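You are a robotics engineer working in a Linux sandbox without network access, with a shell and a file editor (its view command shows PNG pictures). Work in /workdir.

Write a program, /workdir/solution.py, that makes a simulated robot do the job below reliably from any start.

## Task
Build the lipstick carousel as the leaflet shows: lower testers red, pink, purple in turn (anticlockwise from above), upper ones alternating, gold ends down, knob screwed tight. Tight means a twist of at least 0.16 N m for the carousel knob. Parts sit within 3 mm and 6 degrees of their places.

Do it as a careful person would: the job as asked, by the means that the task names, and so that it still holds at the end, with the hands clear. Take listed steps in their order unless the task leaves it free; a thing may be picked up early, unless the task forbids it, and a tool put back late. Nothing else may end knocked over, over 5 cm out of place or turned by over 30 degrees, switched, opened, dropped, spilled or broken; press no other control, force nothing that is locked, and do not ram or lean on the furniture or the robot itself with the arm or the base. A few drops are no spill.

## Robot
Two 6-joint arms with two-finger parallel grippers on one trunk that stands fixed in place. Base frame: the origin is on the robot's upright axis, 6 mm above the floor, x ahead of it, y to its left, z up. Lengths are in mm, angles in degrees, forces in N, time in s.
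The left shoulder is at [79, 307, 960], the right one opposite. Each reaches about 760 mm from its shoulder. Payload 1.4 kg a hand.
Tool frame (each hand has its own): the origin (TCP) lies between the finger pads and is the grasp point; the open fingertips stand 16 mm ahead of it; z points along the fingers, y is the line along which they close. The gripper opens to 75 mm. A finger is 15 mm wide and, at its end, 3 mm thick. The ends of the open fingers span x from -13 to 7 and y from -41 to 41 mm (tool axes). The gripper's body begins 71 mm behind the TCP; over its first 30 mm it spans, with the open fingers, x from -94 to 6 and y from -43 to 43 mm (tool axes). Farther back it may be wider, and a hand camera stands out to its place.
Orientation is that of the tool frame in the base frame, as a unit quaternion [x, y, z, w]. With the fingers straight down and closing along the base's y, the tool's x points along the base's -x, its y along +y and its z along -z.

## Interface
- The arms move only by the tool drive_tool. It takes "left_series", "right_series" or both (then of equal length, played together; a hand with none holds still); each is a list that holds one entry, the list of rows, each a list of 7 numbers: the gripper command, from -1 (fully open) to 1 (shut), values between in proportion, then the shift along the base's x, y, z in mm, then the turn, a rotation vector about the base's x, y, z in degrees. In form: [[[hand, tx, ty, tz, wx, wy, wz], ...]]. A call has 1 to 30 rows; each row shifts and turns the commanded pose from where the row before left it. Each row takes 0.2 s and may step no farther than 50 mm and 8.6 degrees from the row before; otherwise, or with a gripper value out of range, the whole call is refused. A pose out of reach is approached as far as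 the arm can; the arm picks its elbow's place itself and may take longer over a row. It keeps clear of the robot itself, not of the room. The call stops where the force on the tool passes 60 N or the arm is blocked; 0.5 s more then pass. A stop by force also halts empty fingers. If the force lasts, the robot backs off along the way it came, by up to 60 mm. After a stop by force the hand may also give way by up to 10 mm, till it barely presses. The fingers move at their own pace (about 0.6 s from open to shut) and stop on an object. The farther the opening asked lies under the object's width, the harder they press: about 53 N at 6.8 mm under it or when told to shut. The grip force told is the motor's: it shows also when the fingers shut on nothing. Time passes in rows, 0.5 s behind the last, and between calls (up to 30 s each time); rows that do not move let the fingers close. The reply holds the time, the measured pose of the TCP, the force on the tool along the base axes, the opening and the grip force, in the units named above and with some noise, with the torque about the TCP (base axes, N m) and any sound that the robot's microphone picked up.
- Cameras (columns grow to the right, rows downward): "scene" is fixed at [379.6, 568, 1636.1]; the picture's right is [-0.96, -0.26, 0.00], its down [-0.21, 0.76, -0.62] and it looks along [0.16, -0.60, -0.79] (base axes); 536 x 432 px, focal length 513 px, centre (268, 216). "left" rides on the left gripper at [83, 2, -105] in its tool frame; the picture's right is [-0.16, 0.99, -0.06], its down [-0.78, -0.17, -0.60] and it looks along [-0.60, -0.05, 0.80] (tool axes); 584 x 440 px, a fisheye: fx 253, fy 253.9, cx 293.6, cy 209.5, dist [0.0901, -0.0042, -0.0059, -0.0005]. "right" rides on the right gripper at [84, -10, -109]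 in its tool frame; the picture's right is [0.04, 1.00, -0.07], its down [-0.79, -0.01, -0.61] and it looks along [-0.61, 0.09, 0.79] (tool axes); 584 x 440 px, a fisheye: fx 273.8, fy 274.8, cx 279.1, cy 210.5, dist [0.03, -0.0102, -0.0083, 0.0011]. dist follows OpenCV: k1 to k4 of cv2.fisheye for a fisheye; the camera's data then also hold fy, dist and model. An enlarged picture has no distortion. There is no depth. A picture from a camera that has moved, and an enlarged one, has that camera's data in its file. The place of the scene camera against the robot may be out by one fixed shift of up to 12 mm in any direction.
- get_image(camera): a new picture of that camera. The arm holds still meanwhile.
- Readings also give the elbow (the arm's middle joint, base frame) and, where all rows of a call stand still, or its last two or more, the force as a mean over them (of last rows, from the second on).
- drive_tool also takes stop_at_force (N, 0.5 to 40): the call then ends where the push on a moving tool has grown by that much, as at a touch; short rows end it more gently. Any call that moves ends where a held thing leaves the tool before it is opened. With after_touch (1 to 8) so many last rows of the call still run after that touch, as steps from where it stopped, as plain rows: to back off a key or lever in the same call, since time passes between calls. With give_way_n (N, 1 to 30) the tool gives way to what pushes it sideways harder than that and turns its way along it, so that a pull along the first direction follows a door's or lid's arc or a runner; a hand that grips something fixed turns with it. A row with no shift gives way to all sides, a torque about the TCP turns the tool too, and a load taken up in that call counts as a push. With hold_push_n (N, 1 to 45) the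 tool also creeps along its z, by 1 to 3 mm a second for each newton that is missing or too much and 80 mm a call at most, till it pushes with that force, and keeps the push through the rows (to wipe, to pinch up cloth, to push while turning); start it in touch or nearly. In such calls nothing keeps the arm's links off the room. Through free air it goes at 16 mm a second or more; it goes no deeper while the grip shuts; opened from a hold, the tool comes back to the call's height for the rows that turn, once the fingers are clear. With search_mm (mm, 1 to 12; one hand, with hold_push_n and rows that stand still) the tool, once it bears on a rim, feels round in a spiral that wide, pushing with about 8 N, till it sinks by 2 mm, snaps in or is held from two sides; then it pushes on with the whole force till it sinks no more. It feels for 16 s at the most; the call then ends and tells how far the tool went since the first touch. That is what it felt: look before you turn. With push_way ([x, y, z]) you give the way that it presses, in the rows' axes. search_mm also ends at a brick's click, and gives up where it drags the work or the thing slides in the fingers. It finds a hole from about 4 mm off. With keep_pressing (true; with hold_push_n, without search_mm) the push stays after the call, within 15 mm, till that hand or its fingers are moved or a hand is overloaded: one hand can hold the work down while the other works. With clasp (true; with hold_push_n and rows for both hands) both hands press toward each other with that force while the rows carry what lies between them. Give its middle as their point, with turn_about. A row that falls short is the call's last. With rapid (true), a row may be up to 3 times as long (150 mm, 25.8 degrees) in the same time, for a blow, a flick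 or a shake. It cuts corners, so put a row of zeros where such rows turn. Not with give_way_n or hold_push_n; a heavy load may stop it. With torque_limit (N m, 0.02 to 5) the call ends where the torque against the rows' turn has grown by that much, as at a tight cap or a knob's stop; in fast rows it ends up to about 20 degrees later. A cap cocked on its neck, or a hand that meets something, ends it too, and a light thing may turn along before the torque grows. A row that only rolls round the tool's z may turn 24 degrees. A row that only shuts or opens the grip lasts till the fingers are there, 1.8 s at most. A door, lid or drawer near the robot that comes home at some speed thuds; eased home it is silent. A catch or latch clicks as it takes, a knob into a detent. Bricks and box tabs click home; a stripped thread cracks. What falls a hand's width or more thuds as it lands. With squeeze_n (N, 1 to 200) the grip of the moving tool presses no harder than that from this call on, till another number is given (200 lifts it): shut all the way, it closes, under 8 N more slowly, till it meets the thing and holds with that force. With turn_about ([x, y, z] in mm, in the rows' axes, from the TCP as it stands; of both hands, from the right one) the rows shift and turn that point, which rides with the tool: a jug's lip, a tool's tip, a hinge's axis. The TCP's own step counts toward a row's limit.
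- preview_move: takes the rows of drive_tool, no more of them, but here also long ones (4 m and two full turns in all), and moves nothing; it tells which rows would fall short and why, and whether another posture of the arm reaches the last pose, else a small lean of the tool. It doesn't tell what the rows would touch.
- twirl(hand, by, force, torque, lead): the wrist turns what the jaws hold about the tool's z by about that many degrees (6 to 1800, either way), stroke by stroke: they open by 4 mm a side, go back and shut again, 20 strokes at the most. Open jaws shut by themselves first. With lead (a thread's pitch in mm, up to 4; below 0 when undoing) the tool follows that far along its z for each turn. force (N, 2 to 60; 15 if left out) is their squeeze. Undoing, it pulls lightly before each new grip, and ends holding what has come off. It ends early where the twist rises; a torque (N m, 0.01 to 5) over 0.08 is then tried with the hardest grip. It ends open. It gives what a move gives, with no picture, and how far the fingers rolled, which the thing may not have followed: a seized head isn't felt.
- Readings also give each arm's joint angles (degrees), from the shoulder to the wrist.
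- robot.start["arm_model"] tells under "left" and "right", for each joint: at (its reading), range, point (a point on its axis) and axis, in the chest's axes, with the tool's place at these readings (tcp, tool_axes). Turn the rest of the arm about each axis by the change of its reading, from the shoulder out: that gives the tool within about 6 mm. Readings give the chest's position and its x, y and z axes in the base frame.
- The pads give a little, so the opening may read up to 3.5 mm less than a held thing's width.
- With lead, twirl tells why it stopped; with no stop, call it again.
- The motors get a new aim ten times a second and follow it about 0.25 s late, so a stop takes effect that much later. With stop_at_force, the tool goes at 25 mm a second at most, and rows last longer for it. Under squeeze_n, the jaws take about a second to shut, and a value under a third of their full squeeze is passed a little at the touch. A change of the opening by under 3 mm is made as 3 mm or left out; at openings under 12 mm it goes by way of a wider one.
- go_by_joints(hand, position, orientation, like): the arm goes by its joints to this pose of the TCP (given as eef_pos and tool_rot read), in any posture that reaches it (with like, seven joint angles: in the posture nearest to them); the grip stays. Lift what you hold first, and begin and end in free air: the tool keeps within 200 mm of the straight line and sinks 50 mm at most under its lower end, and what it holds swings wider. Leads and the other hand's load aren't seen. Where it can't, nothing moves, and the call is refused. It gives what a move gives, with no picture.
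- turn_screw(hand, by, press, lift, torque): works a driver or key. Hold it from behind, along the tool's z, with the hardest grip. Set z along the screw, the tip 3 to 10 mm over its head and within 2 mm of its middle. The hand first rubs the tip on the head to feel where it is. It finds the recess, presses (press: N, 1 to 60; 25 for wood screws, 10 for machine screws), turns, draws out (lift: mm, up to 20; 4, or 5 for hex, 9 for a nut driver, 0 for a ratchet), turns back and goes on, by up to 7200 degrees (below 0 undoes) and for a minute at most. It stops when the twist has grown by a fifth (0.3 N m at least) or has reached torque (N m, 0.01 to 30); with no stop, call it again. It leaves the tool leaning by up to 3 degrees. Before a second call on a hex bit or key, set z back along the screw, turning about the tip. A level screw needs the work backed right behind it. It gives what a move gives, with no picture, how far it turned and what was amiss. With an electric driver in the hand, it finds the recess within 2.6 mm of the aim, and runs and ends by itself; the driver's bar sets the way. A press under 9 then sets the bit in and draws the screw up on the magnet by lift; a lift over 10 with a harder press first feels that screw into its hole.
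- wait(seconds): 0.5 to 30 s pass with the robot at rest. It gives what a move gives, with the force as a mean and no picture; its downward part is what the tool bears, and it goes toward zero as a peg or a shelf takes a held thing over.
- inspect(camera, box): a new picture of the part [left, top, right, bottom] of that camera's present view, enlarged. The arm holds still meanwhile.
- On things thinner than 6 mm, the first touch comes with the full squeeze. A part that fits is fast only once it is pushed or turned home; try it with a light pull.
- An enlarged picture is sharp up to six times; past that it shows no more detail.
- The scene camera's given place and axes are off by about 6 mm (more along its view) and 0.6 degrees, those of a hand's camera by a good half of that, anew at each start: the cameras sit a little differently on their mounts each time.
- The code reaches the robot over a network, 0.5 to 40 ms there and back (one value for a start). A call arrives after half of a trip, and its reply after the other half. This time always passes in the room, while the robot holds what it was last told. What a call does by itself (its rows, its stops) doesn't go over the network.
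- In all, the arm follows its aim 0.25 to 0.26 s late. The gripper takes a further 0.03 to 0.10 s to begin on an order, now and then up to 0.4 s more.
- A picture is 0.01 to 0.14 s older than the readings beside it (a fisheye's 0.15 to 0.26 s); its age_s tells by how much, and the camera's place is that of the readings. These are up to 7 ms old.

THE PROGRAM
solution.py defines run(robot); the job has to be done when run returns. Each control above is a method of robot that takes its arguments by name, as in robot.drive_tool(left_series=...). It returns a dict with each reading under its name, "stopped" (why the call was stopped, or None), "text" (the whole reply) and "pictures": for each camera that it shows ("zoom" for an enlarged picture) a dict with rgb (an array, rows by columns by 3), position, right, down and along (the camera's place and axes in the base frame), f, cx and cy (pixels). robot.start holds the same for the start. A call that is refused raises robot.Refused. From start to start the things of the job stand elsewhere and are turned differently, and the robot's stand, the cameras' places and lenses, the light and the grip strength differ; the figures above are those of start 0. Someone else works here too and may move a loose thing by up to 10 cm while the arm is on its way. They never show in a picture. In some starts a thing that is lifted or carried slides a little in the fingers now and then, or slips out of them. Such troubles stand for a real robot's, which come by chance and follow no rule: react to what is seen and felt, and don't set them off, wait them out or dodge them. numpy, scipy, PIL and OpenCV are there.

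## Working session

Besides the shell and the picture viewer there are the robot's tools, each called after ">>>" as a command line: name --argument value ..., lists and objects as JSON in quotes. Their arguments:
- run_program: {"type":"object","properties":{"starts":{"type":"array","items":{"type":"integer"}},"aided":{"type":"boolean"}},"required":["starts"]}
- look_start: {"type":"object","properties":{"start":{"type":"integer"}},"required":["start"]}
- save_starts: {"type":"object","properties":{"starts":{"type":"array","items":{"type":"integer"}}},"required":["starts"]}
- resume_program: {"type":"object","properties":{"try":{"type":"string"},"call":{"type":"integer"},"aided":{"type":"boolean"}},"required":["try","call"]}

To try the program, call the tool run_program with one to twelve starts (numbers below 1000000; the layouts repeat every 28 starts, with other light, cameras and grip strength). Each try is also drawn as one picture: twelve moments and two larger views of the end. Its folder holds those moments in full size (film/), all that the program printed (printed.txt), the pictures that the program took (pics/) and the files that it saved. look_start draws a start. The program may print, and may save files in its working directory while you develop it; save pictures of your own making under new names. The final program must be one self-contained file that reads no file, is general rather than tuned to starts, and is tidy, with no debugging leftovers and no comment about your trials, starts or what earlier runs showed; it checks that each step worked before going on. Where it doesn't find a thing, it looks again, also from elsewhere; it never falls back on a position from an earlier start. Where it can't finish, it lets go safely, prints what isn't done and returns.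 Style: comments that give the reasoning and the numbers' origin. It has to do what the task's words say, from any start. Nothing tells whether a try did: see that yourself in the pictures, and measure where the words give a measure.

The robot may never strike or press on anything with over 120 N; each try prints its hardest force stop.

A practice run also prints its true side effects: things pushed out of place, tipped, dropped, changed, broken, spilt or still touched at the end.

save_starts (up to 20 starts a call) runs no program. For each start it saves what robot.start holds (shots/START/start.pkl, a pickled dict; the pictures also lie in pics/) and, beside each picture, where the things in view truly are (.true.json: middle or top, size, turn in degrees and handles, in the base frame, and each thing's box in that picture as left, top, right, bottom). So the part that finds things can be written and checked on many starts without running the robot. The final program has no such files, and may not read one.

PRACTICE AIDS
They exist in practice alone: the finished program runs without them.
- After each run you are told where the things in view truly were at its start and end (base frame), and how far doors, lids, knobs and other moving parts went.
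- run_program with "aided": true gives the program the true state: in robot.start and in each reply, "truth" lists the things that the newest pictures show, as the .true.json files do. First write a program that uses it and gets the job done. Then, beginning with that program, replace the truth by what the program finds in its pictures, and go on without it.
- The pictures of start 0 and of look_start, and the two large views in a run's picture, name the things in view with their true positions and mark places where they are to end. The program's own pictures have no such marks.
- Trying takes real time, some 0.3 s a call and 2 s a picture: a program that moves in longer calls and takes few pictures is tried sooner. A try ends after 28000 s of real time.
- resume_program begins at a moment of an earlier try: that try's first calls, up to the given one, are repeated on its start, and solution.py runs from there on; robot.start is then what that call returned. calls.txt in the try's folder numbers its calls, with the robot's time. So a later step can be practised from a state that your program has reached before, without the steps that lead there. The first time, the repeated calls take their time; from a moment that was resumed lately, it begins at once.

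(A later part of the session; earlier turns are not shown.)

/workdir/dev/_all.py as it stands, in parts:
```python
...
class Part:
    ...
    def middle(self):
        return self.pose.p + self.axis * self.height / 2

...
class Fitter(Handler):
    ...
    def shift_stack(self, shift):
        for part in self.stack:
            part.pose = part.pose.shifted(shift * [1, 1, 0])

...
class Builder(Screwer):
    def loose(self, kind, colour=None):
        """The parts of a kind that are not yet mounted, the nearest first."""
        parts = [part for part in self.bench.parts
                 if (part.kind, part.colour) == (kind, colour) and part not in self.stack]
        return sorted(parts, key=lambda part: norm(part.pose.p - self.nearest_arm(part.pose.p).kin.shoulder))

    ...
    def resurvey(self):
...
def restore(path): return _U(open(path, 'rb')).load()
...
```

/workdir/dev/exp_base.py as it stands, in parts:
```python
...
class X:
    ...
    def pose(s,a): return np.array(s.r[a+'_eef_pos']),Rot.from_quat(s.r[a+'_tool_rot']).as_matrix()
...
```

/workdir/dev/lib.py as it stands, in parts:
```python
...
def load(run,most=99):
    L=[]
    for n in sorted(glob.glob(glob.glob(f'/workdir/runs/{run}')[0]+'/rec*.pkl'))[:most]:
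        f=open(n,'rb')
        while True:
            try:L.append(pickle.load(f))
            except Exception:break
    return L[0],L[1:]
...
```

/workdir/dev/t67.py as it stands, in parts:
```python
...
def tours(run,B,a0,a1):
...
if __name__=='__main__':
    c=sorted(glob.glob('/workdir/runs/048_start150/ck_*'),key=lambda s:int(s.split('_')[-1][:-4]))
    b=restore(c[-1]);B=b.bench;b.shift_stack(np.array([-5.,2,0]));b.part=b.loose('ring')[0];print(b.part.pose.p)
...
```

```bash
cd /workdir && cat src/80_build.py
```

```text
# --------------------------------------------------------------------------
# Handling: taking a part, and putting it on the post or into a cup
# --------------------------------------------------------------------------

FINGERTIP = np.array([6.3, 0.0, 16.0])      # the corner that is lowest when the hand is tilted
# For each kind, the radius that is gripped, and how far below the top the fingertips reach.
GRIPS = {"ring": (16.9, 7.3), "large plate": (14, 12), "small plate": (14, 13), "spacer": (10.9, 14),
         "drum": (22, 13), "knob": (15, 16), "tester": (9.4, 18)}
TILTS = (45, 48, 42, 50, 38, 52, 34, 55, 57, 59, 62, 65, 68)
SWINGS = range(-72, 73, 8)      # the hand's heading against the line from the shoulder
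STANDOFF = 45.0                 # back along the fingers by this much, they are clear above the part
SLACK = 14.0                    # the fingers come and go this much wider than the part
LEAST_SLACK = 8.0               # where there is no more room; they come down up to 3 mm off
SQUEEZE = 20.0                  # ample for parts of 100 g at the most


def gripping(part, heading, tilt):
    """The tool's pose for a grip on a part's head; its axis runs just behind the fingertips' corner.

    For a fallen part, heading and tilt are those that the hand has once it has stood the part up.
    """
    axes = attitude(heading, tilt)
    pose = Pose(part.top - GRIPS[part.kind][1] * part.scale * UP + 1.5 * level(heading) - axes @ FINGERTIP, axes)
    return pose.turned(turn_onto(UP, part.axis), part.top) if part.fallen else pose


def carrying(hold, base, heading, lean=0.0):
    """The tool's pose at which a held part stands upright on base, or leans back by some degrees."""
    axes = turn(turn_onto(hold.R[:, 2], UP))
    axes = turn([0, 0, heading - heading_of(axes)]) @ axes @ turn([0, -lean, 0])
    return Pose(base - axes @ hold.p, axes)


def pressing(place, heading, tilt, roll):
    """The tool's pose at which the shut fingertips press on a place.

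    Rolled to the side, the camera is out of the way and the hand can lie flatter.
    """
    axes = attitude(heading, tilt, roll)
    return Pose(place - axes @ [2, -3 * np.sign(roll), 16], axes)


def backed(pose, by=STANDOFF):
    return pose.shifted(-by * pose.R[:, 2])


def endwise(part, grip):
    """Whether the pads are at the ends of a fallen part."""
    return part.fallen and abs(part.axis @ grip.R[:, 1]) > 0.8


def width_of(part, grip=None):
    return part.height if grip and endwise(part, grip) else 2 * GRIPS[part.kind][0] * part.scale


def grips(arm, part):
    """The pads give by up to 3.5 mm."""
    return -4.5 < arm.opening - width_of(part, arm.pose) < 2


def toppling(part):
    """The lean at which a part balances on the edge of its underside."""
    return bearing([part.height, 2 * part.radius])


def at_rest(part, floor):
    """A twin of a part that has dropped onto its foot, side or head."""
    part = part.reversed() if part.reversible and part.lean > 180 - toppling(part) else part
    on_end = abs(wrap(part.lean, 180)) < toppling(part)
    twin = part.at(part.pose.turned(turn_onto(part.axis, unit(part.axis * (UP if on_end else 1 - UP))), part.middle))
    return twin.at(twin.pose.shifted((floor - twin.cloud()[:, 2].min()) * UP))


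def cup_of(plate, number):
    return plate.pose.out(plate.scale * plate.shape.cups[number])


class Handler:
    """Plans grips, takes parts and sets them down."""

    def __init__(self, bench):
        self.bench, self.foot = bench, bench.foot
        self.stack = [bench.foot]       # the foot and all that is mounted on it
        self.side = 0.0                 # the swing that is preferred; a new try comes from another side

    def later(self, gone=()):
        """A stand-in for planning, with the carousel at its full size and without some parts."""
        later, bench = copy.copy(self), copy.copy(self.bench)
        bench.parts = [part for part in bench.parts if part not in gone]
        bench.parts.append(Part("carousel", self.foot.pose, bench.scale))
        later.bench = bench
        return later

    def headings(self, arm, place):
        """Headings for the hand at a place, each with its cost."""
        return [(0.03 * abs(swing - self.side), bearing(place - arm.kin.shoulder) + swing) for swing in SWINGS]

    def watch_post(self, arm):
        """Where an arm's camera sees the post about square to the other hand's heading."""
        heading = -65 * arm.sign
        return Pose(self.foot.pose.p - 200 * level(heading) + 235 * UP, attitude(heading, 42))

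    def watch(self, arm):
        pose = self.watch_post(arm)
        if norm(pose.p - arm.pose.p) > 15:
            Room(self.bench, arm).travel(pose)
        arm.open_wide()

    def seat_cost(self, arm, seat):
        """Cups on the hand's side of the post are best seen and reached."""
        return 0.03 * (seat - self.foot.pose.p)[:2] @ unit((seat - arm.kin.shoulder)[:2])

    def best_place(self, arm, part, seat, hold):
        """The best way to set a held part on its seat, as (worth, poses, (heading, lean, drop))."""
        options = []
        # The post has to pass the gripper's body, and the camera has to stay off the counter: the lowest
        # ring can only be brought within some mm of its seat, leaning as far as its short bore lets it.
        for lean, drop in ((0, 0), (4, 0), (7, 0), (9, 2), (9, 5)) if part.kind == "ring" else ((0, 0),):
            for cost, heading in self.headings(arm, seat):
                end = carrying(hold, seat + drop * UP, heading, lean)
                entry = 30 if part.colour else self.foot.top[2] + 15 - seat[2]
                options.append((cost + 0.1 * (lean + drop) + self.seat_cost(arm, seat),
                                [end.shifted(entry * UP), end, backed(end)], (heading, lean, drop)))
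        return Room(self.bench, arm, [part], self.watch_post(arm.other)).choose(options, width_of(part) + SLACK)

    def way_onto(self, arm, seat):
        _, poses, way = self.best_place(arm, arm.held, seat, arm.hold)
        note('put', arm.held, way)  #D
        if not poses:
            raise BadHold(f"the {arm.held} cannot be fitted as it is held")
        return way

    def screened(self, arm, part, grip):
        """How much of a part's head, or of a fallen part, other parts hide from a hand at a grip."""
        points = np.linspace(part.pose.p, part.top, 8) if part.fallen else part.top - 8 * UP + 9 * circle(8)
        eye = grip.out(arm.mount().p)
        return np.any([other.hides(points, eye, 0) for other in self.bench.parts if other is not part
                       and other.kind != "socket" and norm(other.middle - eye) < 150], axis=0).mean()

    def plan(self, part, seat):
        """The best (worth, arm, grip) by which a part is brought to a seat, or merely taken if there is none."""
        best = (-20.0, None, None)
        if part.fallen and self.side < 0:       # for a change, it is first moved to a better place
            return best
        for rank, arm in enumerate(sorted(self.bench.arms, key=lambda arm: norm(part.pose.p - arm.kin.shoulder))):
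            room = Room(self.bench, arm, rival=self.watch_post(arm.other))
            headings = [(cost + 3 * self.screened(arm, part, gripping(part, heading, 45)), heading) for cost, heading
                        in self.headings(arm, arm.kin.shoulder + part.axis if part.fallen else part.pose.p)]
            for tilt in TILTS:
                extra = rank + 0.04 * abs(tilt - (52 if part.kind == "knob" else 45))
                options = [(cost + extra, [gripping(part, heading, tilt), backed(gripping(part, heading, tilt))], None)
                           for cost, heading in headings]
                worth, poses, _ = room.choose(options, width_of(part) + SLACK, best[0] + 0.2)
                if poses and seat is not None:
                    worth = min(worth, self.best_place(arm, part, seat, poses[0].inverse() @ part.pose)[0] - extra)
                if poses and worth > best[0]:
                    best = (worth, arm, poses[0])
        note('plan', part, part.pose.p, best[0], best[1] and best[1].side, best[2])  #D
        return best

    def stopgaps(self, arm, part, angles, shifts):
        """Grips (cost, poses, None) on a fallen part, at these angles to its axis and shifts from its middle."""
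        options, rolls = [], (0, -12, 12) if 90 in angles else (0, -12, 12, -24, 24, -34, 34)
        for angle, shift, roll, tilt in itertools.product(angles, shifts, rolls, range(-40, 66, 15)):
            heading = bearing(part.axis) + angle
            axes = turn(roll * level(heading)) @ attitude(heading, tilt)
            grip = Pose(part.middle + shift * part.axis - axes @ [0.5, 0, 12.5], axes)
            cost = 0.1 * abs(roll - self.side / 2) + 0.03 * abs(tilt - 20 - self.side) + 0.04 * abs(shift)
            cost += 0.15 * abs(wrap(angle, 90)) + 6 * self.screened(arm, part, grip)
            options.append((cost, [grip, backed(grip)], None))
        return options

    def plan_stopgap(self, part):
        """The best (worth, arm, grip) by which a fallen part can be moved at all.

        It may have rolled up against something, so the fingers may also come less wide, and take it
        near one end, from end to end, or a little askew: it lines up as they shut.
        """
        best, far = (-20.0, None, None), max(part.height / 2 - 12, 0)
        ways = [((0, 180), sorted({-far, 0, far}), width_of(part)), ((-15, 15, 165, 195), [0], width_of(part)),
                ((75, 90, 105, 255, 270, 285), [0], part.height)]
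        for (angles, shifts, width), arm in itertools.product(ways, self.bench.arms):
            room = Room(self.bench, arm, rival=self.watch_post(arm.other))
            options = self.stopgaps(arm, part, angles, shifts) if part.radius < width < FULL_OPENING - SLACK else []
            for slack in (SLACK, LEAST_SLACK):
                worth, poses, _ = room.choose(options, width + slack, best[0] + 0.2)
                best = (worth, arm, poses[0]) if poses else best
        note('waist', part, part.middle, part.axis, best[0], best[1] and best[1].side, best[2], best[2] and endwise(part, best[2]))  #D
        return best

    def sight_loose(self, arm, part):
        if (part.fallen or arm.opening < 2) and self.screened(arm, part, arm.pose) > 0.7:
            return      # for a stopgap or a drag the tour's pictures have to do; the next look checks on it
        view = arm.look(ball(part.middle, part.reach + 5))
        if part.kind in ("drum", "knob", "spacer") or part.kind == "ring" and part.fallen:
            part.pose = true_stance(view, part, self.bench.parts)
        part.pose = measure([view], {part: resting(part, 1.0)}, self.bench.parts)[part].pose
        check(part)  #D

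    def sight_held(self, arm):
        """Finds a part that may have swung far about the line through the pads."""
        part, pads = arm.held, arm.pose.out([0, 0, 8])
        views = [eye.look(ball(pads, part.reach + 20)) for eye in (arm, arm.other)]
        swung = [part.pose.turned(angle * arm.pose.R[:, 1], pads) for angle in range(-84, 85, 12)]
        find = max((Find(views, part, Belief(pose, 3, 3, 5, spin_of(part, 3), pads), self.bench.parts)
                    for pose in swung), key=lambda find: find.score)
        note('held', part, find.score, find.part.pose.minus(part.pose), show('held', views, find.sightings))  #D
        if find.score > LIKELY:
            part.pose = find.part.pose
            arm.take(part)

    def close_on(self, arm, part, offset, sight, squeeze):
        """Steers the fingertips to an offset from the part's top, looking after each step, and grips."""
        allowed = np.array([1.8, 1.3, 1.0 if part.kind == "ring" else 1.8])
        for attempt in range(8):
            sight(arm, part)
            miss = part.top + offset - arm.pose.out(FINGERTIP)
            note(' grip miss', miss @ turn([0, 0, heading_of(arm.pose.R)]))  #D
            if np.all(np.abs(miss @ turn([0, 0, heading_of(arm.pose.R)])) < allowed * (1 + 0.15 * attempt)):
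                break
            if norm(miss) > 15:
                raise Lost(part)
            height = arm.pose.p[2]
            arm.nudge(arm.pose.p, miss)
            if part.fallen and miss[2] < -2 and arm.pose.p[2] > height - 1:     # the fingertips stand on the counter
                allowed = np.array([3.0, 1.5, 4.5])
        else:
            raise Trouble(f"the fingers could not be brought round the {part}")
        arm.set_fingers(0, squeeze_n=squeeze)
        note(' gripped', arm.opening, width_of(part))  #D
        if not grips(arm, part):
            raise Trouble(f"the fingers did not close on the {part}")

    def pick(self, arm, part, grip):
        """Takes a part, unless it is not as expected: then the grip has to be planned anew."""
        offset, width, axis = grip.out(FINGERTIP) - part.top, width_of(part, grip), part.axis
        self.watch(arm.other)
        room, slacks = Room(self.bench, arm), (SLACK, LEAST_SLACK) if part.fallen else (SLACK,)
        arm.set_fingers(width + max(slacks, key=lambda slack: room.hand_gap(grip, width + slack)))
        room.travel(backed(grip))
        self.sight_loose(arm, part)
        shift = part.top + offset - grip.out(FINGERTIP)
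        if norm(shift) > 12 or axis @ part.axis < 0.94:
            return
        arm.follow([backed(grip, 30).shifted(shift), grip.shifted(shift)])
        self.close_on(arm, part, offset, self.sight_loose, SQUEEZE)
        # The jaws have lined it up and centred it.
        if part.fallen:
            across = arm.pose.R[:, 1] * (part.axis @ arm.pose.R[:, 1])
            axis = unit(across if endwise(part, arm.pose) else part.axis - across)
            part.pose = part.pose.turned(turn_onto(part.axis, axis), part.middle)
        arm.take(part)
        arm.hold.p[1] -= arm.pose.into(part.middle if part.fallen else part.top)[1]
        arm.follow([arm.pose.shifted(30 * UP)], 6)
        part.sunk = -1.0

    def let_go(self, arm):
        part, arm.held = arm.held, None
        arm.set_fingers(width_of(part, arm.pose) + SLACK)
        arm.follow([backed(arm.pose)])

    def free_spots(self, arm, part, distance):
        """Places on the counter with room for a part, best that far from the shoulder."""
        edge = self.bench.edge
        spots = edge.out(box(range(60, 320, 20), range(-490, 401, 25), [0]))
        spots = spots[cdist(spots, self.bench.clutter).min(axis=1, initial=1e3) > 85]       # its far side is not known
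        room = cdist(spots[:, :2], Room(self.later().bench, arm, [part]).points[::3, :2]).min(axis=1)
        room = np.minimum(room, edge.into(spots)[:, 0] - 10) - part.reach
        costs = 0.02 * np.abs(norm((spots - arm.kin.shoulder)[:, :2]) - distance) - 0.08 * room.clip(0, 50)
        return [(costs[i], spots[i]) for i in np.argsort(costs) if room[i] > 10][:35]

    def way_down(self, arm, spot, swing, lean):
        """The path on which a held part is put on a spot with that lean, and the part as it is then."""
        part, heading = arm.held, bearing(spot - arm.kin.shoulder) + swing
        pose = carrying(arm.hold, spot, heading, lean)
        if abs(lean) > 60 and endwise(part, arm.pose):
            pose = Pose(spot, attitude(heading - 90, 30))
        there = part.at(pose @ arm.hold)
        pose = pose.shifted(spot - np.r_[there.middle[:2], there.cloud()[:, 2].min()])
        return [pose.shifted(25 * UP), pose, backed(pose)], part.at(pose @ arm.hold)

    def set_down(self, arm):
        """Stands the held part on a free spot; if its hold does not allow that, lays it so that a new grip does.

        Failing that too, it is put down in any way.  Let go a little askew, it drops onto its foot, side or head.
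        """
        part, options = arm.held, []
        leans = [lean for lean in (0, -8, 8, -20, 20, -45, 45, -58, 58) if abs(lean) < 0.8 * toppling(part)]
        leans += [180 + lean for lean in leans if part.reversible or lean == 0]
        for (cost, spot), swing, lean in itertools.product(self.free_spots(arm, part, 500), SWINGS[::3], leans):
            cost += 0.03 * abs(swing) + np.sqrt(abs(wrap(lean, 180))) + 18 * (lean > 90 and not part.reversible)
            options.append((cost, self.way_down(arm, spot, swing, lean)[0], None))
        # The hand can stand a part up only if that lies near, and across the line from the shoulder.
        spots, swings = self.free_spots(arm, part, 400), (-100, -80, -45, 0, 45, 80, 100)
        leans = (-100, -90, -80, 80, 90, 100) if part.height > part.radius else ()
        for (cost, spot), swing, lean in itertools.product(spots, swings, leans):
            path, there = self.way_down(arm, spot, swing, lean)
            again = gripping(at_rest(there, self.bench.table), bearing(there.axis), 58)
            cost += 0.05 * abs(abs(swing) - 90) + 0.15 * abs(abs(lean) - 90)
            options += [(cost + 11.5, path, None), (cost + 6.5, path + [backed(again), again], None)]
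        poses = Room(self.later().bench, arm).choose(options, width_of(part, arm.pose) + SLACK)[1]
        if not poses:
            raise Trouble(f"there is no room to set the {part} down")
        note('set down', part, poses[1], len(poses))  #D
        Room(self.bench, arm).travel(poses[0])
        arm.follow(poses[1:2], 5, free=False)
        self.let_go(arm)
        part.pose = at_rest(part, self.bench.table).pose

    def drag(self, part):
        """Draws a part that is too far off for a grip nearer, by fingertips on its top; they reach 5 cm farther."""
        best = (-20.0, None, None)
        for arm in self.bench.arms:
            room, options = Room(self.bench, arm, [part], self.watch_post(arm.other)), []
            ahead = bearing(part.pose.p - arm.kin.shoulder)
            for length, aside in itertools.product((80, 55, 30), (0, -25, 25, -45, 45, -62, 62)):
                shift = -length * level(ahead + aside)
                twins = [part.at(part.pose.shifted(share * shift)) for share in (0.5, 1)]
                if min(twin.distance(room.points).min() for twin in twins) < 12:
                    continue
                cost = 0.08 * max(norm((part.pose.p + shift - arm.kin.shoulder)[:2]) - 670, 0) + 0.01 * length
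                for tilt, roll, swing in box((50, 56, 60, 63, 66), (-90, -65, 65, 90), range(-48, 49, 12)):
                    # Pressed beyond its middle, a tall part does not tip toward the hand.
                    aim = part.top + 0.25 * min(part.height, width_of(part)) * level(ahead)
                    pose = pressing(part.middle + part.radius * UP if part.fallen else aim, ahead + swing, tilt, roll)
                    path = [pose.shifted(20 * UP), pose, pose.shifted(shift), pose.shifted(shift + 20 * UP)]
                    options.append((cost + 0.1 * abs(tilt - 56) + 0.03 * abs(swing), path, arm))
            found = room.choose(options, 0, best[0])
            best = found if found[1] else best
        _, poses, arm = best
        note('drag', part, best[0], poses and (arm.side, poses[1], poses[2].p - poses[1].p))  #D
        if not poses:
            raise Trouble(f"the {part} is out of reach")
        self.watch(arm.other)
        arm.set_fingers(0, squeeze_n=SQUEEZE)
        Room(self.bench, arm).travel(poses[0])
        planned = part.top
        self.sight_loose(arm, part)
        poses = [pose.shifted(part.top - planned) for pose in poses]
        path = [poses[1], poses[1], *between(poses[1:3], 4, 5)]
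        arm.follow(poses[1:2], 5)
        arm.bear(path, [1.5] * len(path))
        arm.follow(poses[3:], 6)
        part.pose = part.pose.shifted(poses[2].p - poses[1].p)
        self.sight_loose(arm, part)


class Fitter(Handler):
    """Puts parts on the post and testers into the cups."""

    def seat(self):
        """Where the next part on the post comes to rest."""
        heights = [part.height for part in self.stack[1:] if not part.colour]
        return self.foot.pose.p + (SEAT * self.bench.scale + sum(heights)) * UP

    def shift_stack(self, shift):
        for part in self.stack:
            part.pose = part.pose.shifted(shift * [1, 1, 0])

    def spin_plate(self, plate, angle):
        for part in [plate, *plate.riders.values()]:
            part.pose = part.pose.turned([0, 0, angle], self.foot.pose.p)

    def follow_twin(self, part, twin):
        """Moves the whole stack to where one of its parts was seen."""
        self.shift_stack(twin.pose.p - part.pose.p)
        self.spin_plate(part, spin_of(part, twin.pose.minus(part.pose)[5]))

    def mounted(self, part, doubt):
        """A plate with testers on one side leans within the play of its bore."""
        return Belief(part.pose, 2 * doubt, 0.7, 0.1 + spin_of(part, 0.4), spin_of(part, 3 * doubt))

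    def look_both(self, arm, points):
        """The arms' calibrations differ by up to 6 mm, so the onlooker's place counts for less."""
        views = [arm.look(points), arm.other.look(points)]
        views[1].spread = 3 * VIEW_SPREAD
        return views

    def sight_plate(self, arm, plate):
        """Measures how a plate is turned; the testers' colours tell its like cups apart."""
        views = self.look_both(arm, ball(plate.top, plate.radius))
        self.follow_twin(plate, measure(views, {plate: self.mounted(plate, 1.3)}, self.bench.parts)[plate])
        votes = {}
        for angle in np.arange(0, 360, 360 / len(plate.shape.cups)):
            twins = [rider.at(rider.pose.turned([0, 0, angle], plate.pose.p)) for rider in plate.riders.values()]
            votes[angle] = 0.3 * (angle == 0) + sum(view.paint(twin.colour, view.project(ball(twin.badge, 5))).mean()
                                                    for view in views for twin in twins)
        note(' plate suits', np.array(list(votes.values())))  #D
        self.spin_plate(plate, max(votes, key=votes.get))

    def enter(self, arm, target, mouth, depth, heading):
        """Brings the held part that deep over or into a mouth on the target; gives the mouth's place.

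        A step errs by about 1 mm each way and the chamfers catch 2.7 mm, so both cameras look after
        every step; a part that has landed on the rim is lifted and lined up anew.
        """
        part, stuck, deepest = arm.held, 0, -1.0
        Room(self.bench, arm).travel(carrying(arm.hold, mouth + 15 * UP, heading))
        mouth, seen, onlooker = target.pose.into(mouth), target, None
        below = 30 if target is self.foot else mouth[2] - target.height / 2
        for attempt in range(30):
            views = self.look_both(arm, np.vstack([ball(part.middle, part.reach),
                                                   ball(seen.pose.out(mouth) - below * UP, 32)]))
            doubt = 0.6 if attempt else 1.3
            if onlooker:
                views[1].expected, views[1].spread = onlooker, 1.5 * VIEW_SPREAD
            twins = measure(views, {part: Belief(part.pose, doubt, doubt, 2 * doubt, spin_of(part, 2), arm.pose.p),
                                    target: self.mounted(target, doubt).about(Pose(seen.pose.p, target.pose.R))},
                            self.bench.parts)
            part.pose, seen, onlooker = twins[part].pose, twins[target], views[1].pose
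            arm.take(part)
            check(part, seen)  #D
            if part.kind == "drum" and is_reversed(part, views, self.stack):
                arm.hold = arm.pose.inverse() @ part.reversed().pose
                raise BadHold("the drum is upside down")
            if part.colour and abs(seen.pose.minus(target.pose)[5]) > 12:
                raise Trouble(f"the {target} has turned")
            self.follow_twin(target, seen)
            goal = seen.pose.out(mouth)
            aside, sunk = norm((goal - part.pose.p)[:2]), (goal - part.pose.p)[2]
            note(' enter', (goal - part.pose.p) @ turn([0, 0, heading]), 'lean', part.lean)  #D
            if sunk > depth and aside < 2.7:
                return goal
            stuck, deepest = (0, sunk) if sunk > deepest + 0.5 or sunk < -1 else (stuck + 1, deepest)
            lined_up = aside < 1.3 + 0.03 * attempt and part.lean < 1.5 and sunk > -6
            if lined_up and stuck < 3 or sunk > 0.5 and aside < 2.7 and stuck < 2 and part.lean < 4:
                # The hand skids forward as soon as it bears on something, so it aims a little short;
                # and shorter still if the part then sticks on the far chamfer.
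                short = 0.4 + stuck * np.clip(1.5 * (part.pose.p - goal) @ level(heading), 0, 2)
                arm.nudge(part.pose.p, (goal - part.pose.p) * [1, 1, 0] - short * level(heading)
                          - min(depth + 3 - sunk, 7.0 if sunk < 0 else 9.0) * UP, free=False)
            elif sunk > -1:
                arm.nudge(part.pose.p, (sunk + 4) * UP)
            elif aside > 3.5 or sunk < -7 or part.lean > 1.3:
                arm.follow([carrying(arm.hold, goal + 3.5 * UP, heading)], 5)
            else:
                arm.nudge(part.pose.p, goal + 2.8 * UP - part.pose.p)
        raise Trouble(f"the {part} would not go in")

    def verify(self, arm, part, seat):
        """Sees that a part sits upright on its seat."""
        twin = part.at(Pose(seat, turn(turn_onto(part.axis, UP)) @ part.pose.R))
        views = self.look_both(arm, ball(twin.middle, twin.reach + 10))
        seen = measure(views, {twin: Belief(twin.pose, 2, 1, 1.5 if part.colour else 0.5, spin_of(part, 4))},
                       [other for other in self.bench.parts if other is not part])[twin]
        check(seen)  #D
        if abs(seen.pose.p[2] - seat[2]) > 3.5 or seen.lean > 6 or norm(seen.pose.p - seat) > 12:
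            raise Lost(part)
        part.pose = twin.pose
        self.stack.append(part)
        if not part.colour:
            self.follow_twin(part, seen)

    def put_on_post(self, arm):
        part = arm.held
        heading, lean, drop = self.way_onto(arm, self.seat())
        # The upper testers may hide the post, so the drum is aimed by their plate.
        target = self.plates()[-1] if part.kind == "drum" else self.foot
        tip = self.enter(arm, target, self.foot.top, 6.5, heading)
        # The thread ends in a shoulder 12 mm down, on which a part can still catch.
        for depth in (19, 22, 26):
            arm.nudge(part.pose.p, tip - depth * UP - 0.5 * level(heading) - part.pose.p, free=False)
            if part.pose.p[2] < tip[2] - 15:
                break
        else:
            raise Trouble(f"the {part} sticks on the post")
        seat = np.r_[tip[:2], self.seat()[2] + drop]
        arm.follow([carrying(arm.hold, (part.pose.p + seat) / 2, heading, lean),
                    carrying(arm.hold, seat, heading, lean)], 6, free=False)
        note(' above seat', part.pose.p - seat)  #D
        self.let_go(arm)
        self.verify(arm, part, self.seat())

    def plates(self):
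        return [part for part in self.stack if len(part.shape.cups)]

    def put_in_cup(self, arm, plate, number):
        part, depth = arm.held, CUP_DEPTH * plate.scale
        heading = self.way_onto(arm, cup_of(plate, number))[0]
        rim = self.enter(arm, plate, cup_of(plate, number) + depth * UP, 4.5, heading)
        arm.nudge(part.pose.p, rim - (depth - 1) * UP - part.pose.p, free=False)
        note(' above seat', part.pose.p - rim + depth * UP)  #D
        if part.pose.p[2] > rim[2] - 6:
            raise Trouble(f"the {part} sticks in its cup")
        self.let_go(arm)
        self.verify(arm, part, cup_of(plate, number))

    def swing(self, arm, plate, angle):
        """Turns a plate by up to a right angle: the fingers stand loosely round a tester and lead it along."""
        post, testers, options = self.foot.pose.p, plate.riders.values(), []
        ahead = bearing(post - arm.kin.shoulder)
        self.watch(arm.other)
        for tester, share, tilt, follow in itertools.product(testers, (1.0, 0.7, 0.4), (45, 52), (0.5, 0.8)):
            poses = []
            for step in np.linspace(0, share * angle, 5):
                there = tester.at(tester.pose.turned([0, 0, step], post))
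                poses.append(gripping(there, ahead + follow * wrap(bearing(post - there.pose.p) - ahead), tilt))
            cost = 10 * (1 - share) + self.seat_cost(arm, poses[2].p) + 0.04 * tilt + follow
            options.append((cost, [backed(poses[0]), *poses, backed(poses[-1])], share * angle))
        width = width_of(tester)
        _, poses, angle = Room(self.bench, arm, without=testers).choose(options, width + 8)
        if not poses:
            raise Trouble(f"the {plate} cannot be turned")
        note('swing', angle)  #D
        arm.set_fingers(width + SLACK)
        Room(self.bench, arm).travel(poses[0])
        arm.follow(poses[1:2])
        arm.set_fingers(width + 4)
        arm.follow(poses[2:-1], 5, free=False)
        arm.set_fingers(width + SLACK)
        arm.follow(poses[-1:])
        self.spin_plate(plate, angle - 10 * np.sign(angle))     # the play in the fingers and in the cup is lost
        self.sight_plate(arm, plate)
```

```bash
cd /workdir && grep -n "FAIR\b.*=\|GOOD" src/30_vision.py | head; cat runs/047_start150/printed.txt; ls runs | tail -12; cd dev; timeout 550 python t67.py 2>&1 | tail -60
```

```text
22:SURE, GOOD, FAIR, LIKELY = 0.8, 0.7, 0.55, 0.42
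356:        if best.score < (GOOD if spin or rise else SURE):
381:    pose, least = part.pose, max(seek(view, part, resting(part, 1.0), others).score + 0.07, GOOD)
Trouble: the ring is not seen where it should be.
Trouble: the ring is not seen where it should be.
Trouble: the ring is not seen where it should be.
Trouble: the ring is not seen where it should be.
Trouble: the ring is not seen where it should be.
The carousel is built; the knob sits 2.1 mm over the drum and holds 0.23 N m.
044_start126
045_start132
046_start132
047_start143
047_start144
047_start145
047_start146
047_start147
047_start148
047_start149
047_start150
048_start150
   candidate ring [588.65 148.64 739.55] 0.01 0.32 0.32
   candidate ring [523.28 -162.53 741.95] 0.00 0.50 0.50
   candidate ring [497.71 -268.38 741.80] 0.00 0.37 0.37
   candidate ring [501.26 -246.00 740.87] 0.00 0.41 0.41
   candidate ring [655.12 -79.92 741.94] 0.02 0.57 0.57
   candidate ring [549.51 -38.13 742.56] 0.01 0.38 0.38
   candidate ring [559.79 -425.80 742.92] 0.01 0.25 0.25
   candidate ring [780.56 -565.91 756.89] 0.01 0.39 0.39
   candidate ring [780.87 364.73 755.49] 0.03 0.31 0.31
   candidate ring [765.45 285.42 756.37] 0.01 0.26 0.26
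   candidate ring [790.59 -26.78 754.54] 0.02 0.34 0.34
   candidate ring [758.46 23.22 757.14] 0.01 0.25 0.25
   candidate ring [769.93 165.41 756.84] 0.00 0.25 0.25
   candidate ring [634.84 207.48 755.74] 0.02 0.26 0.26
   candidate ring [763.05 218.70 756.66] 0.00 0.22 0.22
   candidate ring [787.76 70.60 755.46] 0.02 0.27 0.27
   candidate ring [470.65 -345.60 756.85] 0.01 0.47 0.47
   candidate ring [549.07 229.86 756.66] 0.00 0.24 0.24
   candidate ring [466.90 -159.36 755.18] 0.01 0.48 0.48
   candidate ring [509.43 -170.53 755.86] 0.01 0.53 0.53
   candidate ring [422.06 -259.76 756.00] 0.00 0.07 0.07
   candidate ring [493.69 -266.52 757.15] 0.01 0.26 0.26
   candidate ring [444.60 -180.52 755.34] 0.00 0.14 0.14
   candidate ring [416.29 -336.36 755.91] 0.00 0.30 0.30
   candidate ring [463.60 32.20 756.67] 0.00 0.14 0.14
   candidate ring [606.50 258.77 756.19] 0.01 0.35 0.35
   candidate ring [567.90 152.69 757.09] 0.01 0.21 0.21
   candidate ring [803.06 391.94 768.88] 0.00 0.00 0.00
   candidate ring [764.28 -561.41 768.98] 0.01 0.40 0.40
   candidate ring [750.99 276.80 769.26] 0.02 0.19 0.19
   candidate ring [745.40 36.68 768.72] 0.01 0.25 0.25
   candidate ring [745.57 96.56 768.89] 0.01 0.29 0.29
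   candidate ring [751.36 163.95 769.16] 0.00 0.15 0.15
   candidate ring [625.81 216.85 768.23] 0.01 0.24 0.24
   candidate ring [806.10 71.74 768.23] 0.01 0.00 0.00
   candidate ring [755.49 364.97 768.74] 0.01 0.30 0.30
   candidate ring [805.00 160.40 769.07] 0.01 0.00 0.00
   candidate ring [471.35 -348.53 768.48] 0.01 0.44 0.44
   candidate ring [467.34 -180.67 767.37] 0.01 0.32 0.32
   candidate ring [499.81 -257.54 769.10] 0.00 0.19 0.19
   candidate ring [695.20 -36.40 766.97] 0.02 0.19 0.19
   candidate ring [527.61 -51.16 769.24] 0.00 0.36 0.36
   candidate ring [502.28 -171.59 768.12] 0.01 0.55 0.55
   candidate ring [546.67 237.75 768.50] 0.01 0.24 0.24
   candidate ring [458.88 -14.40 768.82] 0.00 0.26 0.26
   candidate ring [464.77 51.28 768.60] 0.02 0.31 0.31
   candidate ring [445.02 -195.34 769.45] 0.00 0.18 0.18
   candidate ring [794.02 -568.64 747.85] 55.78 0.50 0.00
   candidate ring [793.06 382.27 754.03] 89.52 0.54 0.50
   candidate ring [718.90 95.46 744.68] 91.01 0.30 0.27
   candidate ring [802.00 -551.89 760.64] 101.25 0.45 0.00
   candidate ring [789.12 381.88 753.96] 97.52 0.54 0.50
   candidate ring [767.03 282.77 749.26] 50.18 0.58 0.00
   candidate ring [802.93 381.00 772.39] 91.15 0.54 0.50
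   candidate ring [767.89 -562.70 767.79] 142.06 0.57 0.00
   candidate ring [748.05 284.46 765.92] 127.28 0.54 0.00
   candidate ring [807.32 382.47 781.46] 93.00 0.50 0.46
   candidate ring [751.60 -559.83 779.69] 53.40 0.53 0.00
   candidate ring [730.59 88.79 779.97] 120.97 0.45 0.00
AttributeError("'NoneType' object has no attribute 'Refused'")
```

```bash
cd /workdir/dev; cat > t68.py <<'E'
from t67 import *
c=sorted(glob.glob('/workdir/runs/048_start150/ck_*'),key=lambda s:int(s.split('_')[-1][:-4]))
import re
ns=[]
for f in sorted(glob.glob('/workdir/runs/047_start150/pics/*zoom.json'),key=lambda f:int(f.split('/')[-1].split('_')[0])):
    n=int(f.split('/')[-1].split('_')[0]);cc=json.load(open(f))
    if cc['f']<330: ns.append(n)
print(ns)
groups=[[ns[0]]]
for n in ns[1:]:
    if len(groups[-1])>=18 or n-groups[-1][-1]>14: groups.append([n])
    else: groups[-1].append(n)
print([(g[0],g[-1],len(g)) for g in groups])
b=restore(c[-1]);B=b.bench;b.shift_stack(np.array([-5.,2,0]));b.part=b.loose('ring')[0];print(b.part.pose.p)
V=tours('047_start150',B,380,424);print(len(V))
B.steady_tour=lambda:V
def settle(ratings,views,others,trusted=0):
    order = np.argsort([-score - 0.15 * 0.8 ** rank for rank, (score, _) in enumerate(ratings)])
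    print('N',len(ratings))
    for i in order[:14]: print('ORD',i,round(ratings[i][0],2),ratings[i][1].middle.round(0))
B.settle=settle
try:b.resurvey()
except Exception as e:print(repr(e))
E
timeout 550 python t68.py 2>&1 | grep -v candidate | tail -40; ls ../runs/047_start150 ../runs/047_start150/film
```

```text
[6, 8, 11, 13, 15, 18, 20, 22, 25, 31, 33, 35, 38, 40, 43, 45, 47, 50, 104, 109, 112, 115, 123, 382, 384, 386, 388, 390, 393, 395, 397, 399, 404, 406, 408, 410, 412, 415, 417, 419, 421, 437, 439, 441, 444, 446, 448, 450, 452, 454, 459, 461, 463, 465, 467, 470, 472, 474, 476, 487, 492, 494, 496, 498, 501, 503, 505, 507, 509, 514, 516, 518, 520, 522, 524, 526, 528, 531, 547, 549, 551, 553, 555, 557, 559, 561, 563, 568, 570, 573, 575, 577, 579, 581, 583, 585, 596, 601, 603, 605, 607, 609, 611, 613, 615, 617, 623, 625, 627, 629, 631, 633, 635, 637, 639]
[(6, 50, 18), (104, 123, 5), (382, 421, 18), (437, 476, 18), (487, 528, 18), (531, 531, 1), (547, 585, 18), (596, 637, 18), (639, 639, 1)]
[712.73  36.85 733.68]
18
 stack 0.60 0.60 [5.15 -1.17 0.03 -0.10 0.04 1.10]
N 93
ORD 1 0.45 [721.  91. 738.]
ORD 76 0.55 [ 502. -172.  768.]
ORD 85 0.5 [789. 382. 754.]
ORD 87 0.5 [803. 381. 772.]
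ORD 82 0.5 [793. 382. 754.]
ORD 90 0.46 [807. 382. 781.]
ORD 21 0.44 [718.  95. 741.]
ORD 2 0.35 [786. 359. 738.]
ORD 71 0.44 [ 471. -349.  768.]
ORD 62 0.4 [ 764. -561.  769.]
ORD 41 0.39 [ 781. -566.  757.]
ORD 3 0.28 [791. -21. 738.]
ORD 59 0.35 [606. 259. 756.]
ORD 22 0.35 [783. 360. 741.]
 again ring None
Lost('the ring is not seen where it should be')
../runs/047_start150:
calls.txt
film
film.png
pics
printed.txt
solution.py

../runs/047_start150/film:
00_0s.png
01_40s.png
02_115s.png
03_179s.png
04_252s.png
05_351s.png
06_558s.png
07_774s.png
08_1016s.png
09_1189s.png
10_1389s.png
11_1616s.png
```

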